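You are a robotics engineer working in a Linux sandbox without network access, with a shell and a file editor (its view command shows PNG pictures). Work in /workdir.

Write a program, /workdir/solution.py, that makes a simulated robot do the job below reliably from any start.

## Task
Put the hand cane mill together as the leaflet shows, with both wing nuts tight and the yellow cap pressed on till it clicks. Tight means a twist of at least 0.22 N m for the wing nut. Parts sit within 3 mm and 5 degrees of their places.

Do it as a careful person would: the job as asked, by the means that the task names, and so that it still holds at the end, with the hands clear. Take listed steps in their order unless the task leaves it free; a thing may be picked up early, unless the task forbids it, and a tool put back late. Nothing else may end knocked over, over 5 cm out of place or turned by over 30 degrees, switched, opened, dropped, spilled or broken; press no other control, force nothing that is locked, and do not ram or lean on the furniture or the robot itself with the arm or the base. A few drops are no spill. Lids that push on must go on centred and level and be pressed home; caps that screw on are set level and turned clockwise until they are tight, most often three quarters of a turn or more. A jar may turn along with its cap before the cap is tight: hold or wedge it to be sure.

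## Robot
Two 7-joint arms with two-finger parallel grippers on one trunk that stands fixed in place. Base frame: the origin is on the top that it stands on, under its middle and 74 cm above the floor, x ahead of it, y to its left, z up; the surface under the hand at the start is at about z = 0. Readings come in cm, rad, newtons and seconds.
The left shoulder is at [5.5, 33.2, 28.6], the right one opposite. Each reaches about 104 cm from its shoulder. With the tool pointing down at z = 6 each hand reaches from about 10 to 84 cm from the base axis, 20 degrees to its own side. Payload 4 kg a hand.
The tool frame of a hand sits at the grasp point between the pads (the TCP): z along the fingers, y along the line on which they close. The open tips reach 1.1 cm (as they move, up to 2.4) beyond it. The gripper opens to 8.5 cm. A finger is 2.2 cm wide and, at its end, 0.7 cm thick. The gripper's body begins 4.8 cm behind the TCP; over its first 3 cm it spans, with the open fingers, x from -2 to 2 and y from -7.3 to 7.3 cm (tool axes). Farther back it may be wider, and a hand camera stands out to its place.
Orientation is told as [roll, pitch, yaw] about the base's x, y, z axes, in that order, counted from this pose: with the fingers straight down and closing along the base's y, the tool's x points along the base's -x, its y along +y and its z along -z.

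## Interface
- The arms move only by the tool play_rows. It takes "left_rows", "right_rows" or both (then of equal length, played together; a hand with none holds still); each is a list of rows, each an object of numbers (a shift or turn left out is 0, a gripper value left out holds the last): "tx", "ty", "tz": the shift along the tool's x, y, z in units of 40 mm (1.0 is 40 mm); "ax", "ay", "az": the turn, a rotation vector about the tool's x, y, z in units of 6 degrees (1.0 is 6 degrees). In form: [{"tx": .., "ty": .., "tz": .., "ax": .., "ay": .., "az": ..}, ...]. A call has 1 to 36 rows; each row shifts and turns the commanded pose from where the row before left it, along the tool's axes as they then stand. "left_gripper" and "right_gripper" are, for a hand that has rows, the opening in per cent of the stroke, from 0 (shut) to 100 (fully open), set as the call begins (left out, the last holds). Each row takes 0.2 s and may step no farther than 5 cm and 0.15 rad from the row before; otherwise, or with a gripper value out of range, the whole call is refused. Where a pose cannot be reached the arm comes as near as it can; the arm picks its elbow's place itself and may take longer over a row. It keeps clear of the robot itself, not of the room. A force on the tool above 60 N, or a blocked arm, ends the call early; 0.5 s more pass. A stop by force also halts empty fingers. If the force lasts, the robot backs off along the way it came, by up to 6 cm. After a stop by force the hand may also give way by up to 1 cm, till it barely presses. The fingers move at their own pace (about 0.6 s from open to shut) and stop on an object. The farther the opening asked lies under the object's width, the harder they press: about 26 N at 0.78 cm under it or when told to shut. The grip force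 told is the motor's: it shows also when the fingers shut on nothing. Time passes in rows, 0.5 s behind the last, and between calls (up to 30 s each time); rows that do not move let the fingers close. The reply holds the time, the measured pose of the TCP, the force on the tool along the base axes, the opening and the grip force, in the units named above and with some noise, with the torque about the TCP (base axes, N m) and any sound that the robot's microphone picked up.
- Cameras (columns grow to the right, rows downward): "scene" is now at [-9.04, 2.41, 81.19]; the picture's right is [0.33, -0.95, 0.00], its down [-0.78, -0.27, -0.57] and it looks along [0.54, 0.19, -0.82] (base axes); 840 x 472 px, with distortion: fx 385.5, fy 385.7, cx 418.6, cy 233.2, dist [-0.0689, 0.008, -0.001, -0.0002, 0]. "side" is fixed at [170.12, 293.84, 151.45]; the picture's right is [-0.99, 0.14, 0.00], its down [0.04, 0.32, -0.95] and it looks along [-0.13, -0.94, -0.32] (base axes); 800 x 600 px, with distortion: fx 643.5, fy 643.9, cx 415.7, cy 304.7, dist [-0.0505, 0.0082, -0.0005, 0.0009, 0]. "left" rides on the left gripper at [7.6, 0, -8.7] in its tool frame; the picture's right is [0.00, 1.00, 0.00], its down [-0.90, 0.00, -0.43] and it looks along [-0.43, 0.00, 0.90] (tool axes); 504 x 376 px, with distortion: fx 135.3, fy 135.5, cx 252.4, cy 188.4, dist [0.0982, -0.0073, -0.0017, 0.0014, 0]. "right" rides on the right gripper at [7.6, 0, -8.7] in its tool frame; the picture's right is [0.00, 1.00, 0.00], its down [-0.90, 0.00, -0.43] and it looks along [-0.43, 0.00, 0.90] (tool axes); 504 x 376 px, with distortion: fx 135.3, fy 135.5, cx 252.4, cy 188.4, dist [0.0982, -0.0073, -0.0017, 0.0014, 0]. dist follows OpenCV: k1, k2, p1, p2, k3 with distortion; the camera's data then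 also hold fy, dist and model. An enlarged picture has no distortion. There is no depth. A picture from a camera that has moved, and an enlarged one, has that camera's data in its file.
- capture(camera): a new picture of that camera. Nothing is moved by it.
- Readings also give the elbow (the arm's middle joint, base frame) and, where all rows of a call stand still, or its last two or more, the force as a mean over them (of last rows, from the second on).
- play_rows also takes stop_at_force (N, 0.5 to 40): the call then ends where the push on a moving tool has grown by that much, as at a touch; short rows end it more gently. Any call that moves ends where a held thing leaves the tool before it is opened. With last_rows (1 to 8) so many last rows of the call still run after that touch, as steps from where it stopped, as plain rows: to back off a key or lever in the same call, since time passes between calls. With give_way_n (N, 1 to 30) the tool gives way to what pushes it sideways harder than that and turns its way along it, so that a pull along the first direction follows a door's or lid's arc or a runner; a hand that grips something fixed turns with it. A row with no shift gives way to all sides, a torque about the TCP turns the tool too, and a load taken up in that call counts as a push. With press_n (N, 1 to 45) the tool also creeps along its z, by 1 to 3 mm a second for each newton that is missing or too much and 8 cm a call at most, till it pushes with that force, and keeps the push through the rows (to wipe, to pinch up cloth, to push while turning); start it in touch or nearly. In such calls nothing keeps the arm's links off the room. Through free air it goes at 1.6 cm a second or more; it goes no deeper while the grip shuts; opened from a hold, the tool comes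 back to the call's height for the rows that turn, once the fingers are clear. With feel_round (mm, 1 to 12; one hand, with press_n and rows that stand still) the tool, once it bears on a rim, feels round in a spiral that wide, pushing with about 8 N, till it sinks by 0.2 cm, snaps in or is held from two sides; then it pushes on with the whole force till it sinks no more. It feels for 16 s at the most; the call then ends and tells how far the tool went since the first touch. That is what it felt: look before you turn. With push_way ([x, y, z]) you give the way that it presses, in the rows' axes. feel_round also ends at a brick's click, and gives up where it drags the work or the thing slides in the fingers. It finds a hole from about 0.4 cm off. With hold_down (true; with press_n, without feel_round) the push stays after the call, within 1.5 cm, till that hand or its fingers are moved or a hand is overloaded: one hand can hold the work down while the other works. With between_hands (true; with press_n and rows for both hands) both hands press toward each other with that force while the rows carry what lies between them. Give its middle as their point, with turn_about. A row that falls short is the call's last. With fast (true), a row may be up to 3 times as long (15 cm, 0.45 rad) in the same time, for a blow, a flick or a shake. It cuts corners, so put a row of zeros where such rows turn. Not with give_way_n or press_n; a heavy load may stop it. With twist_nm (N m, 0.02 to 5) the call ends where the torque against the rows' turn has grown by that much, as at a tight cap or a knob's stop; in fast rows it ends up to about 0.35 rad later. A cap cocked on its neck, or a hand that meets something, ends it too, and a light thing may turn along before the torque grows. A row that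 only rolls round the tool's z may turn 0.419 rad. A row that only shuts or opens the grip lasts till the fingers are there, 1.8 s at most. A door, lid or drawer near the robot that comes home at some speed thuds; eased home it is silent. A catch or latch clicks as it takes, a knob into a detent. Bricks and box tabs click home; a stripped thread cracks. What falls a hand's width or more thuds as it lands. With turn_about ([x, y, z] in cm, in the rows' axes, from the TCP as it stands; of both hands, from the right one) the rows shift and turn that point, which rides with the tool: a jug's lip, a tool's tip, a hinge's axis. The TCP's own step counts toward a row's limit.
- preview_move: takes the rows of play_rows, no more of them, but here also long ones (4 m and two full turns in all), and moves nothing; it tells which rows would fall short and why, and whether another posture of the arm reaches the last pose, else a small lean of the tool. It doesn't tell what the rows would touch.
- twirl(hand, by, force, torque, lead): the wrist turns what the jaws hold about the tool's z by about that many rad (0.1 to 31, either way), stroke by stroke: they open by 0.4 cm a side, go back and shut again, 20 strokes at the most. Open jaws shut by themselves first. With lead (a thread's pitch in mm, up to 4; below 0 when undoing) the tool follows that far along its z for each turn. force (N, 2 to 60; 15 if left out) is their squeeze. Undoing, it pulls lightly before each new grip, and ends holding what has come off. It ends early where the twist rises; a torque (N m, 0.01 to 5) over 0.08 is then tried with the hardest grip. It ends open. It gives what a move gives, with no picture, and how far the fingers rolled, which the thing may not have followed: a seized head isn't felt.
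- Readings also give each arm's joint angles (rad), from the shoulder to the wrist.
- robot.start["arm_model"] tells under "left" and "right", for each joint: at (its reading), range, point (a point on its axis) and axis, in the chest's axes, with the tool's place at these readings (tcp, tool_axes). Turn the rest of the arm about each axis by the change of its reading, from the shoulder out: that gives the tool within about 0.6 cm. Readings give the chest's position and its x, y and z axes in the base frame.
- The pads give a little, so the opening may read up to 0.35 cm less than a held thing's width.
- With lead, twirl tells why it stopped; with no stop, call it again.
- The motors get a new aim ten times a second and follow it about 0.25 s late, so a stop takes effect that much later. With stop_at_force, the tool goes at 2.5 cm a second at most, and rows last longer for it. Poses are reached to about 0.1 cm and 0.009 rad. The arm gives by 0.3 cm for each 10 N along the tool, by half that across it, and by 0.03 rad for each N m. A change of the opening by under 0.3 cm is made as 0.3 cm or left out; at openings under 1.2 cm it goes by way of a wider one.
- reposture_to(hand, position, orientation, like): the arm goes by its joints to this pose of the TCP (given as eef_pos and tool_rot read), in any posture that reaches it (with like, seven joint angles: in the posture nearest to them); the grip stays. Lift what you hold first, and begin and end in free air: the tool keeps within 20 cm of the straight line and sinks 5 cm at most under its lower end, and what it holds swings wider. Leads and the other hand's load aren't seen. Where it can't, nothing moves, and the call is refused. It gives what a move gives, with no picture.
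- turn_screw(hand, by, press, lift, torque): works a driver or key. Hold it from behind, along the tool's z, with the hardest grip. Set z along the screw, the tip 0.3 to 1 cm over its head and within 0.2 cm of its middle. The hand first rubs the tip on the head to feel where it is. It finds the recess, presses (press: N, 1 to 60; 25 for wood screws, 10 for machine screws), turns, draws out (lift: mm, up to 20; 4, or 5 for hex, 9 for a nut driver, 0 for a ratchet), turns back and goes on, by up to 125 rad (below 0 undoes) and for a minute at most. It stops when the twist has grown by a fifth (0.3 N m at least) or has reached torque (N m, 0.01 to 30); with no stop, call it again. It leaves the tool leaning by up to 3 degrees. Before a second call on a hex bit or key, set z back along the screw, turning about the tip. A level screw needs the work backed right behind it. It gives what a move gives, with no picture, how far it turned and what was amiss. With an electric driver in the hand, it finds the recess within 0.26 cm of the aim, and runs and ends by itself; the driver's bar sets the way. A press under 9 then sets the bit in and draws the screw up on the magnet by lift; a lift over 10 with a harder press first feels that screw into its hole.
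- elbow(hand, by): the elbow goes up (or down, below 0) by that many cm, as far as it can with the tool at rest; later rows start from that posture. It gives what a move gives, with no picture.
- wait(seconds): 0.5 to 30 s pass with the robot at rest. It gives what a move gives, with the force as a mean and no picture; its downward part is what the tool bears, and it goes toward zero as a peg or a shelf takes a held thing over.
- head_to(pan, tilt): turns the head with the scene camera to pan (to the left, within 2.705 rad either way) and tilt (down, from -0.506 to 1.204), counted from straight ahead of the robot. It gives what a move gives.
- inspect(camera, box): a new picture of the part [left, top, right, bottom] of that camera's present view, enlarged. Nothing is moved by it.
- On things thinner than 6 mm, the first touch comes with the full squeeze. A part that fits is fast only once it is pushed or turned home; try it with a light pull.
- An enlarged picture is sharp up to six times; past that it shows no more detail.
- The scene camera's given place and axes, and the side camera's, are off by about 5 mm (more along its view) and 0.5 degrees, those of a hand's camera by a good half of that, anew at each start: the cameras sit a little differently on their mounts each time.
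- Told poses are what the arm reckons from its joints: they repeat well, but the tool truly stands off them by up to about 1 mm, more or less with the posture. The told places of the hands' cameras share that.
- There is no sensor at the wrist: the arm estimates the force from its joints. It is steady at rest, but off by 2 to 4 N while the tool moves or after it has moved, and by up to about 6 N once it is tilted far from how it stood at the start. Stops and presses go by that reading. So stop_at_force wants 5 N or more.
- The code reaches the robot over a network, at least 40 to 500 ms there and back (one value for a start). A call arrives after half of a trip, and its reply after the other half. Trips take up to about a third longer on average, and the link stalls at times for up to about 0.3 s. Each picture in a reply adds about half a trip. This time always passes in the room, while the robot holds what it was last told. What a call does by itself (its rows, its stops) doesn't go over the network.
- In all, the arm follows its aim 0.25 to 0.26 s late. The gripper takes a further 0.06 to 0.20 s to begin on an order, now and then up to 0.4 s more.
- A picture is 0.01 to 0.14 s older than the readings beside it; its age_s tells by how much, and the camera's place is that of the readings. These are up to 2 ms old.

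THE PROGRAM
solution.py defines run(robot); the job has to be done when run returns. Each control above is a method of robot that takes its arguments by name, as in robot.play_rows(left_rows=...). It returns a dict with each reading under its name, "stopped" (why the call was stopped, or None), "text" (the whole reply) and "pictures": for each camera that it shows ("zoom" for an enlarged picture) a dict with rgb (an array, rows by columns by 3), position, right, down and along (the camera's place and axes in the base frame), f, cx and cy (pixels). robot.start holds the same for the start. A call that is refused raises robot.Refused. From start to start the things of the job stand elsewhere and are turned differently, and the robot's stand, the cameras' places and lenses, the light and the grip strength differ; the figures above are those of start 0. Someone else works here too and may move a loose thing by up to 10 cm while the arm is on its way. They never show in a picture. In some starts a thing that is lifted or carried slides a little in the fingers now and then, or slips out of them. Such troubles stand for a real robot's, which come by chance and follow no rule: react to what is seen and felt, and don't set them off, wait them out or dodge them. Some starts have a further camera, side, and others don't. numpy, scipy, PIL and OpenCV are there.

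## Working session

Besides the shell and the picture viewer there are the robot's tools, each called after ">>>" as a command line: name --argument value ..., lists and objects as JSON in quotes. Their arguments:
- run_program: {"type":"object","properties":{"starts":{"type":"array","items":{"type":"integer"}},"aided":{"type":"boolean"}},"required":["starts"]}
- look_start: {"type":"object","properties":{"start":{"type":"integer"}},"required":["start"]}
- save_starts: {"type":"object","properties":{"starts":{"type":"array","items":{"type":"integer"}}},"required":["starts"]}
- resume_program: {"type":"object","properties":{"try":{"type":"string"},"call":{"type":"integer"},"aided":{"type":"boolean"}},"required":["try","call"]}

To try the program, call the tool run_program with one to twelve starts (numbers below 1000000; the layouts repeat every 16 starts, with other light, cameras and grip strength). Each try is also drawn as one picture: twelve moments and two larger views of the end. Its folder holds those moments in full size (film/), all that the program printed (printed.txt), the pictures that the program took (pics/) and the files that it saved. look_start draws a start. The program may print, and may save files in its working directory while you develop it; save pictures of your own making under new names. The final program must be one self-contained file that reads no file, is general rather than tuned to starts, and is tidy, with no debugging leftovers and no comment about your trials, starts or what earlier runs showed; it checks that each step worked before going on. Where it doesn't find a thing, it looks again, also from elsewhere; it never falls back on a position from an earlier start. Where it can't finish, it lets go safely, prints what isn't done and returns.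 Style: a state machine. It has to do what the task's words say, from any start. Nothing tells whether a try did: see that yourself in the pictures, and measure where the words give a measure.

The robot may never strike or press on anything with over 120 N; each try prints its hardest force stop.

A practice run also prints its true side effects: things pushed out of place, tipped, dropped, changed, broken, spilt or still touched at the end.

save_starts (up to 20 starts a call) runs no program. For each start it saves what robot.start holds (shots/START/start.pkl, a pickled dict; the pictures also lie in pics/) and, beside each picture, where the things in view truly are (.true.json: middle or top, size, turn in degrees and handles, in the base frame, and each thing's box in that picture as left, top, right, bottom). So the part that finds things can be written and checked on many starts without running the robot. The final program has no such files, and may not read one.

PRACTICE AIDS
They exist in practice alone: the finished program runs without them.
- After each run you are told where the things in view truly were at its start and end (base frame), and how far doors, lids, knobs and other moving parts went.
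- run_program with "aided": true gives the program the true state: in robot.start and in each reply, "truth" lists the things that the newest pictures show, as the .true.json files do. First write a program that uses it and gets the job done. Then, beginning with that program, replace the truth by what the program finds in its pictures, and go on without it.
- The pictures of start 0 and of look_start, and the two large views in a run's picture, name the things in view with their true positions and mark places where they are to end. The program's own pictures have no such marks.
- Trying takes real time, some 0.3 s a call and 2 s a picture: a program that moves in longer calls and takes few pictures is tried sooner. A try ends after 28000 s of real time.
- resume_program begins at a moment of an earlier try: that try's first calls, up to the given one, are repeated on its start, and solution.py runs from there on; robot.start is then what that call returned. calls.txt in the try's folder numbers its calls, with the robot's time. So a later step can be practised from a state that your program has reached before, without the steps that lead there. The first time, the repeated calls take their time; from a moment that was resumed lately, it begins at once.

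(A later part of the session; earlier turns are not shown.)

```bash
cd /workdir; cat src/k_skills.py
```

```text
from j_seats import *  # DEV


# ----------------------------------------------------------------------------------------------
# Taking, setting down and fitting parts
# ----------------------------------------------------------------------------------------------
TOUCH = 8.0  # N
IN_FINGERS = np.array([0.25, 0.05, 0.25, 0.01, 0.06, 0.02])  # how far off a held thing may be, in the tool's axes
ASKEW = (-0.15, 0, 0.15), np.linspace(-0.75, 0.75, 11), np.linspace(-0.45, 0.45, 7)  # how it may turn when it is knocked
MILL_DOUBT = np.array([0.15, 0.15, DEPTH_DOUBT, 0, 0, 0.003])
STUD_DOUBT = np.array([0.2, 0.2, 0, 0, 0, 0])
SEAT_DOUBT = np.array([0.1, 0.1, 0.3, 0.02, 0.02, 0.1])
PECKS = [np.zeros(3), np.zeros(3), *ring(0.25, 0, 4)]
THREAD_PITCH, THREAD_LENGTH = 0.125, 0.75
TIGHT = 0.45  # N m, with room for the arm's error of reckoning
HARDEST_PRESS = 50.0  # N


class Changed(Setback):
    """A closer look has shown that the plan was made on a wrong belief."""


class Lost(Setback):
    """A thing is not where it should be. near: where to look for it first."""

    def __init__(self, thing, near, how):
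        super().__init__(f"the {thing.kind.name} {how}")
        self.thing, self.near = thing, near


class Carry:
    """A thing in an arm's fingers, on one leg of its way."""

    def __init__(self, thing, leg):
        self.thing, self.leg, self.arm = thing, leg, leg.arm
        self.grasp = inverse(thing.pose) @ leg.arm.pose

    @property
    def pose(self):
        """Where the thing is now."""
        self.thing.pose = self.arm.pose @ inverse(self.grasp)
        return self.thing.pose

    @property
    def empty(self):
        return self.arm.width < 0.3

    def over(self, goal):
        return self.pose[2, 3] - goal[2, 3]

    def beside(self, goal):
        return np.linalg.norm((self.pose - goal)[:2, 3]) > 0.5


class Fitter(Rig):
    """The rig with the skills that the assembly takes."""
    carry = None

    def clear_above(self, thing, tool, hold):
        """The tool's pose lifted till the finger tips stand over the thing."""
        lowest = apply(tool, hand_points(hold.width, hold.opening)[0])[:, 2].min()
        return shift(z=thing.corners[:, 2].max() + 1.5 - lowest) @ tool

    def sight(self, arm, thing, span=1.2):
        """Looks for the thing near where it should lie, and notes where it truly does."""
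        extent = apply(thing.pose, LONG.corners) if thing.kind in ROLLERS else thing.corners
        view, screens, middle = arm.look(around(extent, span)), self.world.bodies(thing), shift(*thing.middle)
        poses = [moved(thing.pose, (0, 0, 0, 0, 0, angle), middle) for angle in np.radians((0, -12, 12, -24, 24) if thing.period else (0,))]
        seen, kind = closest_fit(view, thing, poses, span, screens), thing.kind
        if thing.rest is not None and kind.spread(thing.rest) > 4.0:
            seen = slid_along(view, seen, MAY_MOVE, screens)
        log(self, "sight", view, [seen.body], seen.score, delta(thing.pose, seen.pose))  # DEV
        if seen.score < PLAIN:
            other = other_ways(view, thing, 2 * span, screens)
            log(self, "other", view, [other.body], other.score, other.rest, delta(thing.pose, other.pose))  # DEV
            if other.score > max(seen.score + 0.15, SHOWS + 0.1) and view.clear(other.middle[None])[0]:
                thing.pose, thing.rest = other.pose, other.rest
                raise Changed(f"the {kind.name} lies another way")
        if seen.score < SHOWS:
            raise Lost(thing, thing.middle, "is not where it was")
        thing.pose = seen.pose
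        if np.linalg.norm(seen.middle - middle[:3, 3]) > 2 * span:
            raise Changed(f"the {kind.name} has moved")
        if kind in ROLLERS:
            thing.longness = longness([view], thing, screens)
            log(self, "longness", None, None, kind.name, thing.longness)  # DEV
            self.world.sort_rollers()
        if thing.kind is not kind:
            raise Changed(f"that is not the {kind.name}")

    def approach(self, thing, leg):
        self.travel(leg.arm, self.clear_above(thing, thing.pose @ leg.grasp, leg.hold), leg.hold.opening)
        self.sight(leg.arm, thing)

    def take(self, thing, leg):
        """Picks the thing up."""
        arm, hold, tool = leg.arm, leg.hold, thing.pose @ leg.grasp
        above = self.clear_above(thing, tool, hold)
        arm.follow([above, above, tool], stop_at_force=TOUCH)
        log(self, "down", None, None, delta(tool, arm.pose))  # DEV
        if np.linalg.norm((arm.pose - tool)[:3, 3]) > 0.5:
            arm.follow([above] * 2, pace=2.0)
            raise Lost(thing, thing.middle, "could not be reached")
        arm.grip(0)
        self.carry = Carry(thing, leg)
        if leg.dragged: log(self, "pinch", arm.look(around(thing.corners, 1)), [thing.body], arm.width, hold.width, hold.cost)  # DEV
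        if not leg.dragged:
            if arm.follow([shift(z=3) @ arm.pose] * 3, pace=1.5, stop_at_force=25) and not self.carry.empty:
                raise Setback(f"the {thing.kind.name} does not lift freely")
            self.check()

    def check(self, points=()):
        """Looks at the held thing, and at the points, and notes how it now sits in the fingers. Gives the view."""
        carry = self.carry
        arm, thing, pose = carry.arm, carry.thing, carry.pose
        if carry.empty:
            raise Setback(f"the {thing.kind.name} is not in the fingers")
        if arm.width < carry.leg.hold.width - 0.6:
            raise Setback(f"the {thing.kind.name} has turned in the fingers")
        view, pads = arm.look([*around(thing.corners, 0.6), *points]), arm.pose @ shift(z=1.2)
        shape, across, screens = thing.kind.shape, pads[:3, [0, 2]].T, [(self.world.mill(), self.world.base.pose)]
        if len(edge_hits([view], shape, pose, screens)) < 40:
            return view
        poses = [moved(pose, (0, 0, 0, 0, angle, 0), pads) for angle in np.linspace(-0.36, 0.36, 9)]
        poses = [pose, *(slid for _, slid in search(view, shape, poses, 1.0, across, keep=2, screens=screens))]
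        support, found = best_fit(view, shape, poses, IN_FINGERS, pads, screens, trust=0.08)
        if support < PLAIN:
            poses = [moved(pose, (0, 0, 0, *turns), pads) for turns in itertools.product(*ASKEW)]
            poses = [slid for _, slid in search(view, shape, poses, 1.2, across, keep=6, screens=screens)]
            other, askew = best_fit(view, shape, [found, *poses], 2 * IN_FINGERS, pads, screens)
            log(self, "askew", view, [(shape, askew)], support, other, delta(np.eye(4), inverse(pads) @ askew @ inverse(pose) @ pads))  # DEV
            if other > max(support + 0.12, PLAIN):
                support, found = other, askew
        log(self, "check", view, [(thing.kind.shape, found)], support, delta(np.eye(4), inverse(pads) @ found @ inverse(pose) @ pads), arm.width, arm.reading("contact_force")[2])  # DEV
        if support < 0.7 * SHOWS:
            raise Setback(f"the {thing.kind.name} has turned in the fingers")
        thing.pose, carry.grasp = found, inverse(found) @ arm.pose
        return view

    def bring(self, pose):
        self.travel(self.carry.arm, pose @ self.carry.grasp, load=self.carry)

    def aim(self, gate):
        """Where the leg truly ends for this arm, from a look at the held thing and the mill or rack together."""
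        world, thing, leg = self.world, self.carry.thing, self.carry.leg
        view = self.check(apply(leg.end, ring(min(thing.kind.radius + 2.5, 7.0), gate, 8)))
        shape, pose = (world.mill(), world.base.pose) if leg.rest is None else world.rack.body
        if thing.kind is CAP:  # it fits closely, and the crank's hub shows how the shaft leans in its bushes
            shape, pose = world.seated[SEATS[-2]].body
        screens = [thing.body, *world.robot]
        poses = [pose, *(place for _, place in search(view, shape, [pose], 0.6, screens=screens))]
        support, found = best_fit(view, shape, poses, MILL_DOUBT, shift(*leg.end[:3, 3]), screens)
        log(self, "aim", view, [(shape, found), thing.body], support, delta(leg.end, found @ inverse(pose) @ leg.end))  # DEV
        if leg.rest is not None and support < 0.6 * SHOWS:
            raise Lost(world.rack, world.rack.middle, "is not where it was")
        goal = found @ inverse(pose) @ leg.end
        if thing.kind is NUT:  # the plate has play round the studs, so the stud itself counts where it shows
            stud = stud_shape(gate)
            poses = [goal, *(place for _, place in search(view, stud, [goal], 0.3, screens=screens))]
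            support, found = best_fit(view, stud, poses, STUD_DOUBT, None, screens)
            log(self, "stud", view, [(stud, found), thing.body], support, delta(goal, found))  # DEV
            goal = found if support > PLAIN else goal
        return goal

    def line_up(self, target):
        """Brings the held thing's origin to the target's. Turns too small for the arm to follow are left out."""
        carry = self.carry
        for attempt in range(4):
            off = target[:3, 3] - carry.pose[:3, 3]
            if attempt == 0 and np.linalg.norm(rotvec(inverse(carry.pose) @ target)) > min(0.012, 0.1 / carry.thing.kind.radius):
                tool = target @ carry.grasp
            elif np.linalg.norm(off[:2]) > 0.05 or abs(off[2]) > 0.2:
                tool = shift(*off) @ carry.arm.pose
            else:
                break
            if carry.arm.follow([tool], pace=0.7, stop_at_force=BUMP):
                break
        log(self, "line", None, None, attempt, delta(target, carry.pose))  # DEV

    def lower(self, goal, height, force=TOUCH):
        """Lowers the held thing straight to that height over the goal, slowly at first, unless it meets something."""
        carry = self.carry
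        drop, tool = carry.over(goal) - height, carry.arm.pose
        poses = [shift(z=-depth) @ tool for depth in (*np.arange(0.15, min(drop, 0.8), 0.15), drop)]
        carry.arm.follow(poses, pace=0.4, stop_at_force=force)
        log(self, "lower", None, None, carry.over(goal))  # DEV

    def insert(self, seat):
        """Brings the held thing down through the seat's gates, till it is at least so far in that it would
        drop home. Gives the seat's pose as the arm found it."""
        carry = self.carry
        self.bring(shift(*self.world.base.pose[:3, :3] @ seat.berth) @ shift(z=seat.gates[0] + 2.0) @ carry.leg.end)
        for gate, below in zip(seat.gates, (*seat.gates[1:], None)):
            height = seat.landing if below is None else below + 1.4
            for peck in PECKS:
                goal = self.aim(gate)
                if peck is PECKS[0]: peck = peck + NOISE * np.random.randn(3) * (1, 1, 0)  # DEV
                self.line_up(shift(*peck) @ shift(z=gate + 0.4) @ goal)
                self.work_down(goal, height, seat.key)
                if carry.over(goal) < max(height + 0.3, min(gate / 2, 0.75)) and not carry.beside(goal):
                    break
                carry.arm.follow([shift(z=gate + 0.9 - carry.over(goal)) @ carry.arm.pose] * 2, pace=0.8)
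            else:
                raise Setback(f"the {carry.thing.kind.name} does not go in")
        return goal

    def work_down(self, goal, height, key):
        """Lowers the held thing to that height over the goal. Where it is stopped, it is turned to and fro
        so that its bore finds the hexagon, or moved round till it finds the hole."""
        carry, arm, hopeful, wiggled = self.carry, self.carry.arm, True, False
        for _ in range(4):
            self.lower(goal, height - 0.4)
            if carry.empty:
                raise Setback(f"the {carry.thing.kind.name} is not in the fingers")
            if carry.over(goal) < height + 0.3 or not hopeful:
                break
            wiggled = not wiggled and carry.over(goal) < key + 0.2
            if wiggled:
                stopped = arm.circle([WIGGLE[0], WIGGLE[-1], 0.0], carry.pose[:3, 3], press_n=5)
            else:
                stopped = arm.press([arm.pose] * 2, press_n=8, feel_round=2.5)
                hopeful = bool(stopped)
            log(self, "wiggle" if wiggled else "feel", None, None, stopped and stopped[30:75], delta(goal, carry.pose))  # DEV
            self.check()
            if carry.beside(goal):
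                break
            self.level()

    def level(self):
        """Sets the held thing upright about its origin, if it has tipped in the fingers."""
        pose = self.carry.pose
        if np.linalg.norm(pose[:2, 2]) > 0.02:
            upright = shift(*pose[:3, 3]) @ turn(z=heading(pose[:3, 0]))
            self.carry.arm.follow([upright @ self.carry.grasp], pace=0.4, stop_at_force=BUMP)
            log(self, "level", None, None, delta(upright, pose), delta(upright, self.carry.pose))  # DEV

    def holds_fast(self):
        """Tries the held thing with a light pull."""
        arm = self.carry.arm
        tool = arm.pose
        stopped = arm.follow([shift(z=0.9) @ tool], pace=0.15, stop_at_force=6.0)
        log(self, "pull", None, None, stopped and stopped[:90], delta(tool, arm.pose), arm.reading("contact_force"))  # DEV
        return bool(stopped) and arm.pose[2, 3] < tool[2, 3] + 0.6

    def screw_down(self, goal):
        """Starts the held wing nut on its thread and turns it by half turns till it twice resists the twist.
        The pads hold its hub, and their edges drive its wings."""
        carry = self.carry
        arm, hold, stud = carry.arm, carry.leg.hold.pose, goal[:3, 3] + np.clip((carry.pose - goal)[:3, 3] / 2, -0.1, 0.1)
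        start = turn(z=heading((carry.leg.end @ carry.leg.grasp @ inverse(hold))[:3, 0])) @ hold
        angle = wrap(rotvec(inverse(start) @ arm.pose)[2] - 2) + 2
        arm.circle([min(angle - PI, -0.1)], stud, press_n=6)
        carry.grasp = hold
        angle, total, resisted = max(PI, angle + 0.1), PI, False
        for stroke in range(22):
            back = PI if angle > PI - 0.2 else 0.0
            angle -= back
            foot = goal[2, 3] + max(0.0, THREAD_LENGTH - THREAD_PITCH * total / FULL)
            tool = shift(*stud[:2], foot) @ turn(z=-angle) @ start
            arm.grip(5.6)
            arm.circle([back], stud)
            arm.follow([tool])
            arm.grip(0)
            if not 0.3 < arm.width < 3.3:
                self.let_go()
                raise Lost(carry.thing, stud, "is not on its stud")
            stopped = arm.circle([min(angle - PI, -0.8)], stud, 0.1, twist_nm=TIGHT)
            gone = wrap(rotvec(inverse(tool) @ arm.pose)[2] - PI / 2) + PI / 2
            angle, total = angle + gone, total + gone
            if stopped or stroke == 0: log(self, "stroke", None, None, stopped and stopped[:60], gone, total / FULL, arm.width, (arm.pose - tool)[:3, 3], arm.reading("contact_force"))  # DEV
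            if stopped and resisted and gone < 0.7:
                return
            if stroke == 2 and not self.holds_fast():
                raise Setback("the wing nut has not found its thread")
            resisted = bool(stopped)
        raise Setback("the wing nut does not get tight")

    def clicked(self):
        return any("snap" in sound or "click" in sound for sound in self.link.sounds)

    def press_home(self, arm, cap):
        """Presses on the cap's top with shut fingers, a little harder each time, till it clicks."""
        top = shift(*cap.middle[:2], cap.corners[:, 2].max() + tip_reach(0) + 0.6) @ turn(z=heading(-arm.pose[:3, 0])) @ DOWN
        arm.follow([shift(z=1) @ top] * 3, opening=0)
        arm.follow([top])
        idle = arm.reading("contact_force")[2]
        while not self.clicked() and arm.reading("contact_force")[2] - idle < HARDEST_PRESS and arm.pose[2, 3] > top[2, 3] - 2.0:
            if arm.follow([shift(z=-0.2) @ arm.pose] * 2):
                break
        log(self, "press", None, None, self.link.sounds, arm.reading("contact_force")[2] - idle, delta(top, arm.pose))  # DEV
        arm.follow([shift(z=3) @ top] * 2, pace=2.0, opening=LOOKING_WIDTH)

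    def let_go(self):
        """Opens the fingers and lifts them clear."""
        carry, self.carry = self.carry, None
        carry.thing.pose = carry.pose
        carry.arm.grip(carry.leg.hold.opening)
        carry.arm.follow([self.clear_above(carry.thing, carry.arm.pose, carry.leg.hold)] * 3, pace=2.0)

    def find_over(self, thing, goal, height, first=()):
        """Looks for the thing at the goal or up to that height over it, in the first views or else from
        elsewhere. Notes its pose, and gives the support of its edges."""
        kind, screens, readings = thing.kind, self.world.bodies(thing), []
        turns = [angle for angle in np.arange(-8, 9) * min(0.2, 0.6 / kind.spread(0)) if abs(angle) <= kind.rests[0][1] / 2]
        raised = [shift(z=rise) @ goal @ turn(z=angle) for rise in np.arange(0, height + 0.1, 0.2) for angle in turns]
        for view in itertools.chain(first, self.looks_at([thing, Thing(kind, raised[-1])], thing.middle)):
            poses = [goal, *(pose for _, pose in search(view, kind.shape, raised, 0.1 if view in first else 0.3, keep=3, screens=screens))]
            support, pose = best_fit(view, kind.shape, poses, SEAT_DOUBT, None, screens)
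            readings.append((support * (pose[2, 3] > goal[2, 3] - 0.45), pose))
            log(self, "sits", view, [(kind.shape, readings[-1][1])], readings[-1][0], delta(goal, readings[-1][1]))  # DEV
            if readings[-1][0] > PLAIN:
                break
        support, thing.pose = max(readings, key=lambda reading: reading[0])
        thing.rest = 0
        return support

    def set_down(self):
        """Sets the held thing down where its leg ends, or drags it there."""
        thing, leg = self.carry.thing, self.carry.leg
        if leg.dragged and leg.hold.width:
            leg.arm.follow([shift(*(leg.end - thing.pose)[:2, 3], 0.1) @ leg.arm.pose] * 2, pace=0.5, stop_at_force=15)
        elif leg.dragged:
            leg.arm.press([leg.arm.pose] * 5 + [shift(*(leg.end - thing.pose)[:2, 3]) @ leg.arm.pose], pace=0.4, press_n=6)
        elif thing.kind in ROLLERS and leg.rest == 0:
            self.insert(IN_RACK)
        else:
            self.bring(shift(z=3.0) @ leg.end)
            with contextlib.suppress(Setback):
                self.check()
                self.line_up(shift(z=0.5) @ leg.end)
            self.lower(leg.end, -0.15, 6.0)
        self.let_go()
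        thing.pose, thing.rest = shift(*(thing.pose - leg.end)[:2, 3]) @ leg.end, leg.rest
        self.sight(leg.arm, thing)
```

```bash
cd /workdir; cat src/l_job.py src/h_plan.py
```

```text
from k_skills import *  # DEV


# ----------------------------------------------------------------------------------------------
# The job as a state machine. Each state does one step and gives the state that follows.
# ----------------------------------------------------------------------------------------------
PATIENCE = 32  # steps that may go wrong or be added for one seat
BUMP_WEIGHT = 11  # how many of them a bump counts for
EARLY_MOVES = 10  # how often parts may be taken before their turn


class Job:
    def __init__(self, robot):
        self.rig = Fitter(robot)
        self.world = self.rig.world
        self.thing = self.leg = self.goal = self.setback = None
        self.near = None  # where a missing part was last known
        self.tools = []  # the tool's poses for the present leg
        self.upset = False  # whether seated parts have left their places and are still to be found
        self.tries = self.early = 0
        self.faults = Setback, robot.Refused, ValueError  # the last is raised where a picture holds nothing to fit

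    @property
    def todo(self):
        return [seat for seat in SEATS if seat not in self.world.seated]

    @property
    def seat(self):
        return self.todo[0]

    def run(self, state):
        while state:
            try:
                state = state()
            except self.faults as setback:
                print(f"Setback: {setback}")
                self.setback, self.tries = setback, self.tries + (BUMP_WEIGHT if isinstance(setback, Bumped) else 1)
                state = self.recover if self.tries <= PATIENCE else self.give_up

    def survey(self):
        self.rig.survey()
        self.near = self.world.base.middle
        self.world.note_top()
        return self.seek

    def look_nearby(self):
        """Looks for what is missing where it was last known, and at the seat that it was bound for."""
        self.rig.seek([self.near], [0.0])
        if self.todo and self.seat.kind in self.world.missing():
            thing = Thing(self.seat.kind, self.seat.poses(self.world)[0])
            if self.rig.find_over(thing, thing.pose, self.seat.gates[0]) > PLAIN:
                self.world.loose.append(thing)

    def seek(self):
        self.look_nearby()
        return self.search if self.world.missing() else self.choose

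    def search(self):
        """Looks over the whole table, from above and then from the side. A mill that is upset in an unknown way is left alone."""
        tiles = sorted(apply(self.world.base.pose, TILES), key=lambda tile: np.linalg.norm(tile - self.near))
        self.rig.seek([self.near], [0.55])
        self.rig.seek(tiles, [0.0, 0.55])
        if self.upset and self.world.missing():
            print("Parts have left their places on the mill and are not to be found.")
            return self.give_up
        return self.choose

    def best_step(self):
        """The cost, leg and part of the next step: for a part that is stuck over the next seat, else for
        one that later parts would hem in, else for the best one for that seat."""
        world, todo = self.world, self.todo
        fitting = [thing for thing in world.loose if thing.kind is self.seat.kind]
        stuck = [thing for thing in fitting if np.linalg.norm((thing.pose - self.seat.poses(world)[0])[:2, 3]) < 1.5]
        for thing in world.loose if self.early < EARLY_MOVES and not stuck else ():
            last = max(k for k, seat in enumerate(todo) if seat.kind is thing.kind)
            coming = [(seat.kind.shape, seat.poses(world)[0]) for seat in todo[:last]]
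            if hemmed_in(world, thing, coming):
                cost, leg = plan(world, thing, self.seat) if thing in fitting else plan(world, thing, todo[last], coming)
                if np.isfinite(cost):
                    self.early += 1
                    return cost, leg, thing
        plans = [(*plan(world, thing, self.seat), thing) for thing in stuck or fitting]
        return min(plans, key=lambda option: option[0], default=(np.inf, None, None))

    def choose(self):
        if not self.todo:
            return self.finish
        self.upset = False
        save_job(self)  # DEV
        cost, self.leg, self.thing = self.best_step()
        log(self.rig, "CHOOSE", None, None, len(self.world.seated), self.seat.kind.name, float(cost), self.leg and (self.thing.kind.name, fmt(self.thing.middle), self.leg.arm.side, self.leg.dragged, round(math.degrees(math.acos(min(1, -(self.thing.pose @ self.leg.grasp)[2, 2])))), self.thing.rest, self.leg.rest), self.rig.link.readings["clock"])  # DEV
        if np.isfinite(cost):
            return self.pick
        self.tries += PATIENCE // 4
        if self.thing is None:
            self.world.loose = [thing for thing in self.world.loose if thing.kind.colour != self.seat.kind.colour]
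            raise Setback(f"no {self.seat.kind.name} is to be seen")
        raise Lost(self.thing, self.thing.middle, "cannot be taken as it seems to lie")

    def pick(self):
        self.tools = [self.thing.pose @ self.leg.grasp]
        self.rig.approach(self.thing, self.leg)
        self.rig.take(self.thing, self.leg)
        self.tools = [self.leg.end @ self.leg.grasp]
        return self.place if self.leg.rest is None else self.restand

    def restand(self):
        self.tries += 1
        self.rig.set_down()
        return self.choose if self.tries <= PATIENCE else self.give_up

    def place(self):
        self.rig.link.sounds.clear()
        self.goal = self.rig.insert(self.seat)
        return self.tighten if self.seat.kind is NUT else self.release

    def tighten(self):
        self.rig.screw_down(self.goal)
        return self.release

    def release(self):
        self.rig.let_go()
        return self.press if self.seat.kind is CAP else self.confirm

    def press(self):
        if not self.rig.clicked():
            self.rig.press_home(self.leg.arm, self.thing)
        return self.confirm

    def confirm(self):
        """Counts the part as seated if it shows at its place. A wing nut has been felt to be tight."""
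        thing, kind = self.thing, self.seat.kind
        goal = self.goal @ turn(z=rotvec(inverse(self.goal) @ thing.pose)[2])
        support = self.rig.find_over(thing, goal, 2.0, [self.leg.arm.look(around(thing.corners, 1.5))])
        if kind is not NUT and support < SHOWS + 0.08:
            raise Lost(thing, thing.middle, "is not at its place")
        if kind is not NUT and thing.pose[2, 3] > goal[2, 3] + 0.45:
            raise Setback(f"the {kind.name} sits too high")
        if kind is CAP and not self.rig.clicked():
            raise Setback("the cap has not clicked")
        thing.pose = self.leg.end @ turn(z=rotvec(inverse(self.leg.end) @ thing.pose)[2])
        self.world.loose.remove(thing)
        self.world.seated[self.seat] = thing
        self.world.shunned, self.tries = [], 0
        return self.review if self.todo and self.seat.kind is PLATE else self.choose

    def review(self):
        """Makes sure that the parts which stand free on the base are still there."""
        self.look_nearby()
        while self.rig.review(self.world.unsecured(), apply(self.world.base.pose, 8 * UP)):
            self.near, self.upset = self.world.base.middle, True
        return self.seek

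    def recover(self):
        """Frees the hand, and forgets the place of a part that has gone astray."""
        rig, carry = self.rig, self.rig.carry
        if self.world.top is None:
            return self.survey
        if not isinstance(self.setback, Changed) or self.tries > PATIENCE // 4:
            self.world.shunned += self.tools
        self.tools = []
        if carry:
            carry.arm.grip(0)  # lets the fingers shut, if the part has only just left them
        if carry and carry.empty:
            rig.carry = None
            self.setback = Lost(carry.thing, carry.pose[:3, 3], "has slipped out")
        elif carry and self.seat.kind is NUT and self.leg.rest is None and rig.holds_fast():
            self.goal = shift(*(carry.pose - self.leg.end)[:2, 3]) @ self.leg.end
            return self.tighten
        elif carry:
            self.put_aside()
        if isinstance(self.setback, Lost):
            self.world.forget(self.setback.thing)
            self.near = self.setback.near
        where = self.leg.arm.pose[:3, 3] if self.leg else self.near
        if not isinstance(self.setback, (Lost, Changed)):
            rig.review([thing for thing in self.world.loose if np.linalg.norm((thing.middle - where)[:2]) < 18], where * (1, 1, 0))
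        return self.review if np.linalg.norm((self.world.base.middle - where)[:2]) < 25 else self.seek

    def put_aside(self):
        """Sets the held thing down as it now sits in the fingers or, where the arm can't, as it was taken."""
        carry = self.rig.carry
        leg = plan_aside(self.world, carry, carry.grasp) or plan_aside(self.world, carry, self.leg.grasp)
        if leg is None:
            raise Setback("there is no place to set the part down")
        log(self.rig, "ASIDE", None, None, leg.grasp is carry.grasp, delta(self.leg.grasp, carry.grasp), leg.end[:3, 3], leg.rest)  # DEV
        carry.leg, carry.grasp, self.tools = leg, leg.grasp, [leg.end @ leg.grasp]
        self.rig.set_down()

    def give_up(self):
        for step in (self.put_aside, self.rig.let_go):
            with contextlib.suppress(*self.faults):
                if self.rig.carry:
                    step()
        return self.finish

    def finish(self):
        for arm in self.rig.arms:
            with contextlib.suppress(*self.faults):
                if not arm.parked:
                    self.rig.park(arm)
        left = [seat.kind.name for seat in self.todo]
        print("Not fitted: " + ", ".join(left) if left else "The mill is put together.")


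def run(robot):
    job = Job(robot)
    job.run(job.survey)
from g_world import *  # DEV


# ----------------------------------------------------------------------------------------------
# Choosing the arm and the hold, and where a part has to be set down to be taken anew
# ----------------------------------------------------------------------------------------------
REGRIP, RAKING = 4.0, 6.0  # the cost of setting a part down on the way, and of dragging it by its top
DETOUR = 0.006  # the cost of each cm by which a way gets longer
SHAKY = ((LONG, 0), (SHORT, 0), (NUT, 2))  # rests in which nothing is set down on the table
STRADDLE = 2.4  # the opening that the ways are checked with at least, since the fingers may close round a stud
NUDGES = np.vstack([ring(length, 0, 12) for length in (3.0, 5.5, 9.0)])


class Leg:
    """One carry or drag. grasp: the tool's pose in the thing's frame. end: the thing's pose at the end,
    and rest its way of lying there, or None at its seat."""

    def __init__(self, arm, hold, grasp, end, rest, dragged=False):
        self.arm, self.hold, self.grasp, self.end, self.rest, self.dragged = arm, hold, grasp, end, rest, dragged


def reach_costs(arm, poses, rise):
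    """How hard it is for the arm to come down to each pose from so much higher."""
    margin = np.minimum(arm.postures(poses)[1], arm.postures(shift(z=rise) @ poses)[1])
    return np.where(margin > 0, 2.5 * np.maximum(0, 1 - margin / 0.4) ** 2, np.inf)


def tool_costs(world, relief, tools, hold, rise=7.0, upright=0.5):
    """For each arm, the cost of the hold at each of the tool's poses. upright weighs the tool's lean."""
    costs = np.full((len(world.arms), *tools.shape[:-2]), np.inf)
    usable = (np.abs(tools[..., 2, 1]) < hold.roll) & (tools[..., 2, 2] < -math.cos(hold.lean))
    costs[:, usable] = [reach_costs(arm, tools[usable], rise) for arm in world.arms]
    usable &= np.isfinite(costs).any(0)
    if usable.any():
        tools = tools[usable]
        lean = np.arccos(np.clip(-tools[:, 2, 2], -1, 1))
        failed = sum(np.abs((tools - tool) * (3, 3, 3, 1)).max((1, 2)) < 1.0 for tool in world.shunned)
        crowding = relief.crowding(tools, max(hold.width, STRADDLE * hold.fits), hold.opening)
        costs[:, usable] += hold.cost + crowding + upright * lean ** 2 + 3.0 * failed
    return costs


def hold_costs(world, relief, kind, poses, sweep=(0.0,), **options):
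    """The cost of each hold on the thing at each pose, by pose, arm, hold and turn that leaves it alike.
    The hand has to be able to turn it there through the angles of sweep."""
    placed = np.array([(np.array(poses) @ turn(z=angle))[:, None] @ kind.alike for angle in sweep])
    costs = np.array([tool_costs(world, relief, placed @ hold.pose, hold, **options).max(1) for hold in kind.holds])
    return costs.transpose(2, 1, 0, 3)


def stands(world, relief, thing, nudges=()):
    """The (pose, rest) pairs in which the thing can be set down: at a free spot, nudged, or in the rack."""
    kind = thing.kind
    rests = [rest for rest in range(len(kind.rests)) if (kind, rest) not in SHAKY]
    stops = [(shift(*nudge) @ thing.pose, thing.rest) for nudge in nudges if thing.rest or thing.rest == 0 and kind not in ROLLERS]
    stops += [(shift(*spot) @ pose, rest) for spot in relief.free_spots(world.top) for rest in rests for pose in kind.turns(rest, PI / 4)]
    clear = relief.gaps([pose for pose, _ in stops], kind.cloud)[2] > -0.1 if stops else []
    stops = [(pose, rest) for (pose, rest), free in zip(stops, clear) if free and not world.overhang(apply(pose, kind.cloud[::10]))]
    if kind in ROLLERS and world.rack:
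        others = [other.middle for other in world.loose if other is not thing]
        holes = [world.rack.pose @ shift(x=x, z=RACK_TOP - STUB) for x in RACK_HOLES]
        stops += [(hole, 0) for hole in holes if all(np.linalg.norm((other - hole[:3, 3])[:2]) > 6 for other in others)]
    return stops


def pinches(thing):
    """Holds that do for moving the thing as it lies. The less squarely and fully the pads meet it, the worse they are."""
    cloud, found = apply(thing.pose, thing.kind.fine_cloud), []
    for yaw in heading(lengthwise(cloud)) + np.arange(12) * PI / 12:
        local = apply(turn(z=-yaw), cloud)
        for x in np.arange(local[:, 0].min() + 0.5, local[:, 0].max() - 0.4, 0.3 + 0.06 * thing.kind.radius):
            wide = local[np.abs(local[:, 0] - x) < 1.2]
            band = wide[(np.abs(wide[:, 0] - x) < 0.85) & (wide[:, 2] > 0.33)]
            if len(band) < 10:
                continue
            low, high = wide[:, 1].min(), wide[:, 1].max()
            one, other = band[band[:, 1] < band[:, 1].min() + 0.08], band[band[:, 1] > band[:, 1].max() - 0.08]
            skew = np.linalg.norm(np.maximum(0, np.maximum(one.min(0) - other.max(0), other.min(0) - one.max(0)))[::2]) / (high - low)
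            cost = 4 * skew + 3 * (high - low - np.ptp(band[:, 1])) + 0.05 * abs(x - local[:, 0].mean())
            if high - low < 6.5 and cost < 2.5:
                point = x, (low + high) / 2, max(0.11, min(one[:, 2].max(), other[:, 2].max()) - 1.0)
                for hold in holds(math.ceil((high - low) * 5) / 5, point, ANY_TILT[:6], (0, 180), cost=cost):
                    found.append(Hold(inverse(thing.pose) @ turn(z=yaw) @ hold.pose, hold.width, hold.cost, roll=0.35, fits=False))
    itself = Relief([thing.body])
    return [hold for hold in found if itself.gaps([thing.pose @ hold.pose], np.vstack(hand_points(hold.opening + 0.6)))[0, 0] > 0.1]


def rakes(thing):
    """Holds with shut fingers that only bear on the thing's top, to drag it where no finger fits beside it."""
    cloud = apply(thing.pose, thing.kind.fine_cloud)
    top = cloud[cloud[:, 2] > cloud[:, 2].max() - 0.15].mean(0)
    return [Hold(inverse(thing.pose) @ hold.pose, 0.0, RAKING + 2 * np.linalg.norm(aside), fits=False)
            for aside in (np.zeros(3), *ring(0.7, 0, 6)) for hold in holds(0.0, top + aside, (0, 40, -40), range(0, 360, 30))]


def plan_pinch(world, now, then, thing, stops, remaining):
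    """The cost and leg of the best way to one of the stops with a pinch: a drag, or a carry if the thing hangs
    in balance. From each stop the rest of the way costs remaining. now, then: the reliefs at both ends."""
    ends = np.array([pose for pose, _ in stops])
    ways = np.linspace(thing.pose, ends, 7, axis=1)
    unturned = np.abs(ends - thing.pose)[:, :3, :3].max((1, 2)) < 1e-6
    drags = np.flatnonzero(unturned & (np.linalg.norm(ends - thing.pose, axis=(1, 2)) < 10))
    buried = [(now.clearances(ways[end], thing.kind.cloud)[0] < -0.1).sum(1) for end in drags]
    drags = [end for end, counts in zip(drags, buried) if counts.max() <= counts[0]]
    found = [(tool_costs(world, now, thing.pose[None] @ hold.pose, hold), hold) for hold in pinches(thing) + rakes(thing)]
    found.sort(key=lambda pinch: pinch[0].min())
    weight, best = apply(thing.pose, thing.kind.cloud.mean(0)), (np.inf, None)
    for taking, hold in found[:150]:
        tool, costs = thing.pose @ hold.pose, np.full((2, len(world.arms), len(stops)), np.inf)
        if taking.min() + remaining.min() >= best[0]:
            break
        if hold.width and np.linalg.norm((apply(tool, (0, 0, 1.2)) - weight)[:2]) < 2.2:
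            costs[0] = 1.0 + 2 * hold.cost + taking + tool_costs(world, then, ends @ hold.pose, hold)
        if drags:
            across = np.abs(unit((ends[drags] - thing.pose)[:, :3, 3]) @ np.cross(UP, tool[:3, 1]))
            costs[1][:, drags] = tool_costs(world, now, ways[drags] @ hold.pose, hold).max(2) + across
        costs += remaining
        dragged, arm, end = np.unravel_index(costs.argmin(), costs.shape)
        if costs.min() < best[0]:
            best = costs.min(), Leg(world.arms[arm], hold, hold.pose, *stops[end], bool(dragged))
    return best


def plan(world, thing, seat, coming=()):
    """The cost of bringing the thing to the seat, and the first leg. With coming, the bodies that
    are to be fitted before it, that leg only makes it ready."""
    kind, now, then = thing.kind, world.relief(thing), Relief([*world.bodies(thing), *coming])
    taking = hold_costs(world, now, kind, [thing.pose])[0]
    ends = [(pose, None) for pose in seat.poses(world)]
    leaving = hold_costs(world, then, kind, [pose for pose, _ in ends], seat.sweep, rise=seat.rise, upright=seat.upright)
    leaving[:, :, [not hold.fits for hold in kind.holds]] = np.inf
    totals = taking.min(2) + leaving.min(3) + (np.inf if coming else 0)
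    if totals.min() > REGRIP and (stops := stands(world, then, thing, NUDGES)):
        places = np.array([pose for pose, _ in stops])
        lengths = sum(np.linalg.norm((places - pose)[:, :2, 3], axis=1) for pose in (thing.pose, ends[0][0]))
        standing = hold_costs(world, then, kind, places) + DETOUR * (lengths - lengths.min())[:, None, None, None]
        onward = leaving.min((0, 3))
        for _ in range(3):
            remaining = REGRIP + (standing.min(3) + onward).min((1, 2))
            onward = np.minimum(onward, (standing.min(3) + remaining[:, None, None]).min(0))
        ends, leaving = ends + stops, np.concatenate([leaving, standing + remaining[:, None, None, None]])
        totals = np.concatenate([totals, taking.min(2) + leaving[-len(stops):].min(3)])
        if taking.min() > REGRIP or np.isinf(totals.min()):
            cost, leg = plan_pinch(world, now, then, thing, stops, remaining)
            if cost < totals.min():
                return cost, leg
    end, arm, hold = np.unravel_index(totals.argmin(), totals.shape)
    taken, left = kind.alike[taking[arm, hold].argmin()], kind.alike[leaving[end, arm, hold].argmin()]
    pose, rest = ends[end]
    return totals.min(), Leg(world.arms[arm], kind.holds[hold], taken @ kind.holds[hold].pose, pose @ left @ inverse(taken), rest)


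def plan_aside(world, carry, grasp):
    """The best leg that sets the held thing down again if it is held with that grasp, or None."""
    thing, leg = carry.thing, carry.leg
    kind, relief = thing.kind, world.relief(thing)
    stops = stands(world, relief, thing)
    if leg.dragged or not stops:
        return None
    ends = np.array([pose for pose, _ in stops])[:, None] @ kind.alike
    costs = tool_costs(world, relief, ends @ grasp, leg.hold)[world.arms.index(leg.arm)]
    costs += 2 * DETOUR * np.linalg.norm((ends - carry.pose)[..., :2, 3], axis=-1)
    stop, left = np.unravel_index(costs.argmin(), costs.shape)
    return Leg(leg.arm, leg.hold, grasp, ends[stop, left], stops[stop][1]) if np.isfinite(costs.min()) else None


def hemmed_in(world, thing, coming):
    """Whether the thing will be hard to take once the coming bodies stand on the mill, and was not before."""
    fixed = [*world.robot, *(other.body for other in world.things if other not in world.loose)]
    now, then = (hold_costs(world, Relief(bodies), thing.kind, [thing.pose]).min() for bodies in (fixed, [*fixed, *coming]))
    return then >= now + 2.0
```

```bash
cd /workdir; cat src/d_arm.py; cat dev/t_haz.py | head -60; cat /tmp/hz.sh
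```

```text
from c_shapes import *  # DEV


# ----------------------------------------------------------------------------------------------
# The arms
# ----------------------------------------------------------------------------------------------
DOWN = np.diag([-1.0, 1.0, -1.0, 1.0])  # the tool's pose when its angles read zero
HALF_TURN = np.diag([-1.0, -1.0, 1.0, 1.0])
UPPER_ARM, FOREARM, WRIST_TO_TCP = 42.08, 31.43, 30.95
STROKE = 8.5
MAST_BERTH = 12.0  # how far the links keep from the axis of the mast that bears the head
SHOULDER_BERTH = 11.5  # how far the hand's bulges keep from the axis of the other arm's shoulder
LINK_BERTH, ELBOW_SWING = 6.5, 12.0  # the upper arm's girth, and how far the arm may put its elbow aside
BULGES = np.array([(7.6, 0, -10.5, 1), (0, 3.5, -7, 1), (0, -3.5, -7, 1), (0, 0, -25, 1)]).T  # in the tool frame
PACE, TURN_PACE = 4.8, 0.145  # the longest row
MOUNT = shift(7.62, 0, -8.65) @ turn(y=-0.4445) @ turn(z=PI / 2)  # a hand's camera in its tool frame
# Postures are (azimuth, shoulder, elbow, forearm roll, wrist, hand roll), with the elbow up.
LOWEST = np.array([-2.7, -0.9, 0.35, -2.5, 0.3, -2.85])
HIGHEST = np.array([2.7, 1.75, 2.52, 2.5, 2.0, 2.85])


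def lens_pixels(lens, pose, points):
    """Where points show in the whole picture of a camera with this lens data and pose."""
    local = apply(inverse(pose), points)
    flat = np.clip(local[:, :2] / np.maximum(local[:, 2:], 1e-3), -2, 2)
    square = (flat ** 2).sum(1, keepdims=True)
    bend = lens.get("dist", (0, 0))
    return flat * (1 + bend[0] * square + bend[1] * square ** 2) * lens["f"] + (lens["cx"], lens["cy"])


def box_around(lens, pose, points):
    """The part of a camera's picture that holds the points, shaped like the whole picture."""
    size = np.array(lens["rgb"].shape[1::-1], float)
    pixels = lens_pixels(lens, pose, points)
    low, high = pixels.min(0), pixels.max(0)
    half = size / 2 * np.clip(((high - low) / size).max(), 1 / 6, 0.99)
    middle = np.clip((low + high) / 2, half, size - 1 - half)
    return [int(round(value)) for value in (*(middle - half), *(middle + half))]


class Link:
    """The robot, with its newest readings and the sounds that it has heard."""

    def __init__(self, robot):
        self.robot = robot
        self.readings = dict(robot.start)
        self.sounds = []

    def call(self, control, **arguments):
        reply = getattr(self.robot, control)(**arguments)
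        self.readings.update(reply)
        self.sounds += [line for line in reply["text"].splitlines() if line.startswith("heard")]
        return reply


class Arm:
    """One arm with its gripper and its camera."""

    def __init__(self, link, side):
        self.link, self.side = link, side
        self.sign = 1 if side == "left" else -1
        start = link.robot.start
        joints = np.array(start["arm_model"][side]["point"])
        self.shoulder = start["chest position"] + np.array([*joints[0, :2], joints[1, 2]]) @ np.array(start["chest axes"])
        self.lens = start["pictures"][side]
        self.mount, self.mount_support = MOUNT, 0.0
        self.parked = False
        self.fence = None  # the ends of a high edge that the upper arm has to keep off

    def reading(self, name):
        return np.array(self.link.readings[f"{self.side}_{name}"], float)

    @property
    def pose(self):
        pose = shift(*self.reading("eef_pos"))
        pose[:3, :3] = Rotation.from_euler("xyz", self.reading("tool_rot")).as_matrix()
        return pose @ DOWN

    @property
    def width(self):
        return float(self.reading("grip_width"))

    def postures(self, poses):
        """The postures for a stack of tool poses, and by how much they stay within their limits."""
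        wrist = poses[..., :3, 3] - WRIST_TO_TCP * poses[..., :3, 2] - self.shoulder
        azimuth, out = np.arctan2(wrist[..., 1], wrist[..., 0]), np.hypot(wrist[..., 0], wrist[..., 1])
        fold = ((wrist ** 2).sum(-1) - UPPER_ARM ** 2 - FOREARM ** 2) / (2 * UPPER_ARM * FOREARM)
        elbow = np.arccos(np.clip(fold, -1, 1))
        lean = np.arctan2(out, wrist[..., 2]) - np.arctan2(FOREARM * np.sin(elbow), UPPER_ARM + FOREARM * np.cos(elbow))
        c, s, dip_c, dip_s = np.cos(azimuth), np.sin(azimuth), np.cos(lean + elbow), np.sin(lean + elbow)
        forearm = np.stack([np.stack([c * dip_c, s * dip_c, -dip_s], -1), np.stack([-s, c, 0 * c], -1),
                            np.stack([c * dip_s, s * dip_s, dip_c], -1)], -2)
        hand = forearm @ (poses @ HALF_TURN)[..., :3, :3]
        postures = np.stack([azimuth, lean, elbow, np.arctan2(hand[..., 1, 2], hand[..., 0, 2]),
                             np.arccos(np.clip(hand[..., 2, 2], -1, 1)), np.arctan2(hand[..., 2, 1], -hand[..., 2, 0])], -1)
        nearest = np.clip(-self.shoulder[0] * c - self.shoulder[1] * s, 0, out)
        off_mast = np.hypot(self.shoulder[0] + nearest * c, self.shoulder[1] + nearest * s) - MAST_BERTH
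        bulges = poses[..., :2, :] @ BULGES - (self.shoulder[:2] * (1, -1))[:, None]
        off_shoulder = np.linalg.norm(bulges, axis=-2).min(-1) - SHOULDER_BERTH
        within = np.minimum(postures - LOWEST, HIGHEST - postures).min(-1)
        return postures, np.minimum.reduce([within, off_mast / 20, off_shoulder / 8, self.off_fence(azimuth, lean) / 8])

    def off_fence(self, azimuth, lean):
        """The room between the upper arm and the fence, if the elbow swings out as far as it may."""
        if self.fence is None:
            return np.full_like(lean, np.inf)
        start, along = self.fence[0] - self.shoulder, self.fence[1] - self.fence[0]
        shares = np.array([0.25, 0.5, 0.8])
        elbow = UPPER_ARM * np.stack([np.sin(lean) * np.cos(azimuth), np.sin(lean) * np.sin(azimuth), np.cos(lean)], -1)
        points = elbow[..., None, :] * shares[:, None] - start
        apart = points - np.clip(points @ along / (along @ along), 0, 1)[..., None] * along
        return (np.linalg.norm(apart, axis=-1) - ELBOW_SWING * shares).min(-1) - LINK_BERTH

    def pose_in(self, posture):
        azimuth, lean, elbow, forearm_roll, wrist, hand_roll = posture
        pose = shift(*self.shoulder) @ turn(z=azimuth) @ turn(y=lean) @ shift(z=UPPER_ARM) @ turn(y=elbow) @ shift(z=FOREARM)
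        return pose @ turn(z=forearm_roll) @ turn(y=wrist) @ turn(z=hand_roll) @ shift(z=WRIST_TO_TCP) @ HALF_TURN

    def over(self, azimuth, out, z):
        """The pose that points down at that place about the shoulder, with the camera on the far side."""
        return shift(*self.shoulder[:2], z) @ turn(z=azimuth) @ shift(x=out) @ turn(z=PI) @ DOWN

    def raised(self, pose, level):
        """The pose lifted straight up to that level, or as far as the arm reaches."""
        poses = np.array([shift(z=rise) @ pose for rise in np.linspace(0, max(0.0, level - pose[2, 3]), 13)])
        margins = self.postures(poses)[1]
        return poses[max(0, np.argmin([*(margins > min(0.08, margins[0] - 0.03)), False]) - 1)]

    def swing(self, start, goal, hump):
        """Poses a row apart on the joints' own way from start to goal, with the arm leant back by hump on the way."""
        first, last = self.postures(np.array([start, goal]))[0]
        roll = self.sign * self.reading("joint angles")[6]
        first[5] = roll + wrap(first[5] - roll)
        lean_back = hump * np.array([0, -1, 0, 0, 1, 0])
        count = 4
        while True:
            poses = [self.pose_in(first + (last - first) * t + lean_back * math.sin(PI * t)) for t in np.linspace(0, 1, count + 1)]
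            steps = [inverse(one) @ other for one, other in zip(poses, poses[1:])]
            longest = max(max(np.linalg.norm(step[:3, 3]) / PACE, np.linalg.norm(rotvec(step)) / TURN_PACE) for step in steps)
            if longest < 1:
                return [start, *poses[1:-1], goal]
            count = math.ceil(count * longest + 0.3)

    def rows_through(self, poses, pace):
        """The rows that lead from the present pose through the poses, none longer than pace."""
        rows, here = [], self.pose
        for pose in poses:
            way, twist = pose[:3, 3] - here[:3, 3], rotvec(inverse(here) @ pose)
            count = max(1, math.ceil(max(np.linalg.norm(way) / pace, np.linalg.norm(twist) / min(TURN_PACE, pace / 12))))
            for _ in range(count):
                step = here[:3, :3].T @ way / count
                values = [*step / 4.0, *np.degrees(twist / count) / 6.0]
                rows.append({name: round(float(value), 6) for name, value in zip(("tx", "ty", "tz", "ax", "ay", "az"), values)})
                here = here @ shift(*step) @ turn(*twist / count)
        return rows

    def follow(self, poses, pace=PACE, opening=None, **options):
        """Plays the rows through the poses. Gives the reason why they were stopped, if they were."""
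        rows = self.rows_through(poses, pace)
        if opening is not None:
            options[f"{self.side}_gripper"] = float(np.clip(opening / STROKE * 100, 0, 100))
        stopped = None
        while rows and not stopped:
            stopped = self.link.call("play_rows", **{f"{self.side}_rows": rows[:36]}, **options)["stopped"]
            rows = rows[36:]
        return stopped

    def grip(self, opening):
        self.follow([self.pose], opening=opening)

    def press(self, poses, **options):
        """Follows the poses with options that make the tool push straight down."""
        return self.follow(poses, push_way=(-self.pose[2, :3]).round(4).tolist(), **options)

    def circle(self, angles, point, sink=0.0, **options):
        """Turns the hand about the vertical through the point to each of the angles in turn, sinking on the way."""
        start, way = self.pose, [0.0]
        for angle in angles:
            way += list(np.linspace(way[-1], angle, math.ceil(abs(angle - way[-1]) / (0.98 * TURN_PACE)) + 1)[1:])
        poses = [moved(start, (0, 0, -depth, 0, 0, angle), shift(*point)) for angle, depth in zip(way, np.linspace(0, sink, len(way)))]
        return (self.press if "press_n" in options else self.follow)(poses[1:], **options)

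    def lift_elbow(self):
        """Brings the elbow back up, where it has sunk to one side on the way."""
        lean = self.postures(self.pose)[0][1]
        sunk = self.shoulder[2] + UPPER_ARM * math.cos(lean) - self.reading("elbow")[2]
        if sunk > 4.0:
            self.link.call("elbow", hand=self.side, by=round(float(sunk), 1))
            say(self.link.n, "elbow", round(sunk, 1), self.reading("elbow"), self.reading("joint angles"))  # DEV

    @property
    def twisted(self):
        return abs(self.reading("joint angles")[2]) > 1.5

    def upright_toward(self, goal):
        """A pose on the goal's side in which the upper arm stands upright, so that it can turn about itself."""
        return self.over(np.clip(self.postures(goal)[0][0], -0.7, 0.7), FOREARM, 44)

    def untwist(self):
        """Brings the joints into the posture that the ways are planned for, if they find a way there."""
        azimuth, lean, elbow, forearm_roll, wrist, hand_roll = self.postures(self.pose)[0].tolist()
        like = [-self.sign * azimuth, lean, 0.0, elbow, self.sign * forearm_roll, wrist, self.sign * hand_roll]
        with contextlib.suppress(self.link.robot.Refused):
            self.link.call("reposture_to", hand=self.side, position=self.reading("eef_pos").tolist(),
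                           orientation=self.reading("tool_rot").tolist(), like=like)

    def strays_from(self, pose):
        off = inverse(pose) @ self.pose
        return np.linalg.norm(off[:3, 3]) > 1.0 or np.linalg.norm(rotvec(off)) > 0.05

    def look(self, points=None):
        """A picture from the hand's camera: the whole of it, or an enlarged part that holds the points."""
        if points is None:
            data = self.link.call("capture", camera=self.side)["pictures"][self.side]
        else:
            data = self.link.call("inspect", camera=self.side, box=box_around(self.lens, self.pose @ MOUNT, points))["pictures"]["zoom"]
        return View(data, self.pose @ self.mount, [(finger_shape(round(self.width, 1)), self.pose), (palm_shape(), self.pose)])

    def calibrate(self):
        """Finds how the camera truly sits from where the half-open fingers show."""
        fingers = finger_shape(round(self.width, 2))
        view = self.look(apply(self.pose, [(x, y * (self.width / 2 + 1.8), z) for x, z in ((-1.6, 3), (1.6, -2)) for y in (-1, 1)]))
        view.screens, view.pose = [], MOUNT
        depths = [shift(*MOUNT[:3, 2] * depth) for depth in np.linspace(-1.0, 1.0, 9)]
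        fits = [fit([view], fingers, pose, np.array([0.3] * 3 + [0.004] * 3), (10, 6, 4, 3))
                for _, pose in search(view, fingers, depths, 0.8, MOUNT[:3, :2].T, keep=3)]
        support, pose = max(((edge_support([view], fingers, pose), pose) for pose in fits), key=lambda result: result[0])
        if support > max(0.5, self.mount_support):
            self.mount, self.mount_support = inverse(pose) @ MOUNT, support
# caches every loaded way's question once, then scores route() by the drop hazard
exec(open('/workdir/dev/t_route.py').read().split("for s in map")[0])
import copy,os
def cases(s):
    f=f'/tmp/cases{s}.pkl'
    if os.path.exists(f): return restore(f)
    W=world(s); job=Job.__new__(Job); job.world=W; job.early=0; out=[]
    for a in W.arms: put(a,a.over(0,30,46))
    while len(W.seated)<len(SEATS) and len(out)<40:
        cost,leg,th=job.best_step(); seat=job.seat
        if not leg.dragged:
            out.append(([(t.kind,t.pose.copy(),t.rest) for t in W.loose],[(k,t.kind,t.pose.copy()) for k,t in W.seated.items()],W.loose.index(th),W.arms.index(leg.arm),leg.grasp,
                        shift(z=(seat.gates[0]+2 if leg.rest is None else 3))@leg.end@leg.grasp,leg.hold.width,leg.rest))
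        th.pose=leg.end
        if leg.rest is not None: th.rest=leg.rest; continue
        W.loose.remove(th); W.seated[seat]=th
    snapshot(out,f); return out
SPREAD={'bush':0.7,'wing nut':0.55,'cane guide':0.55,'cap':0.6,'gear':0.3,'crank':0.2,'plate':0.05,'short roller':0.9,'long roller':0.9}
def hazard(W,arm,r,load):
    P=[arm.pose]
    for row in arm.rows_through(r,PACE): P.append(P[-1]@shift(*(4*row[k] for k in('tx','ty','tz')))@turn(*(math.radians(6*row[k]) for k in('ax','ay','az'))))
    T=np.array(P)@inverse(load.grasp); c=np.array([apply(t,load.thing.kind.corners) for t in T]); h=c[:,:,2].min(1); x,y=c[:,:,:2].mean(1).T; b=W.base.pose[:2,3]
    d=np.array([b[0]+24.5-x,x+16,y+42,b[1]+62-y]).clip(0)
    return len(P),h.mean(),(0.3*np.exp(-d/(SPREAD[load.thing.kind.name]*h.clip(1)))).sum()
tot=[]; notes=[]; K=[]; exec(os.environ.get("SET",""))
for s in map(int,sys.argv[1:]):
    C=cases(s); W=world(s)
    for loose,seated,i,a,grasp,goal,w,rest in C:
        W.loose=[Thing(*t) for t in loose]; W.seated={k:Thing(kind,p) for k,kind,p in seated}; th=W.loose[i]; arm=W.arms[a]
        th.pose=shift(z=3)@th.pose; put(arm,th.pose@grasp); load=types.SimpleNamespace(thing=th,grasp=grasp)
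        t0=time.time(); r=W.route(arm,goal,[w,w],load); t0=time.time()-t0
        if r is None: notes.append(f'{s} NOWAY {th.kind.name}'); continue
        pts=np.vstack([*hand_points(w),apply(inverse(grasp),th.kind.cloud)]); R=np.array(r); mid=np.linspace(R[:-1],R[1:],3,False,axis=1).reshape(-1,4,4)
        g=W.relief(th).gaps(mid,pts).min(1); m=arm.postures(R)[1].min(); mb=(Relief([t.body for t in W.loose if t is not th],margins=(10,)).gaps(R,pts)<0).sum()
        K.append((th.kind.name,rest is None,len(seated)>7)); tot.append((*hazard(W,arm,r,load),g[1]<0.3,g[2]<0.3,g[3]<0.3,m<0,mb,t0,r[-1][2,3]-goal[2,3]))
T=np.array(tot,float); print(len(T),'rows %d height %.1f hazard %.1f | close .6:%d 1.2:%d 2.5:%d strained %d maybe-rows %d time %.1f descent %.1f'%(T[:,0].sum(),T[:,0]@T[:,1]/T[:,0].sum(),*T[:,2:8].sum(0),T[:,8].mean(),T[:,9].mean()),notes)
if os.environ.get('BY'):
    for k in sorted(set(K)):
        m=np.array([x==k for x in K]); print('  ',k,m.sum(),'rows %.0f h %.1f haz %.1f'%(T[m,0].mean(),T[m,1].mean(),T[m,2].sum()))
cd /workdir; python3 dev/t_haz.py 0 1 2 3 4 5 6 7 > /tmp/c0.txt 2>&1 & python3 dev/t_haz.py 8 9 10 11 12 13 14 15 > /tmp/c1.txt 2>&1; wait; cat /tmp/c0.txt /tmp/c1.txt
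```

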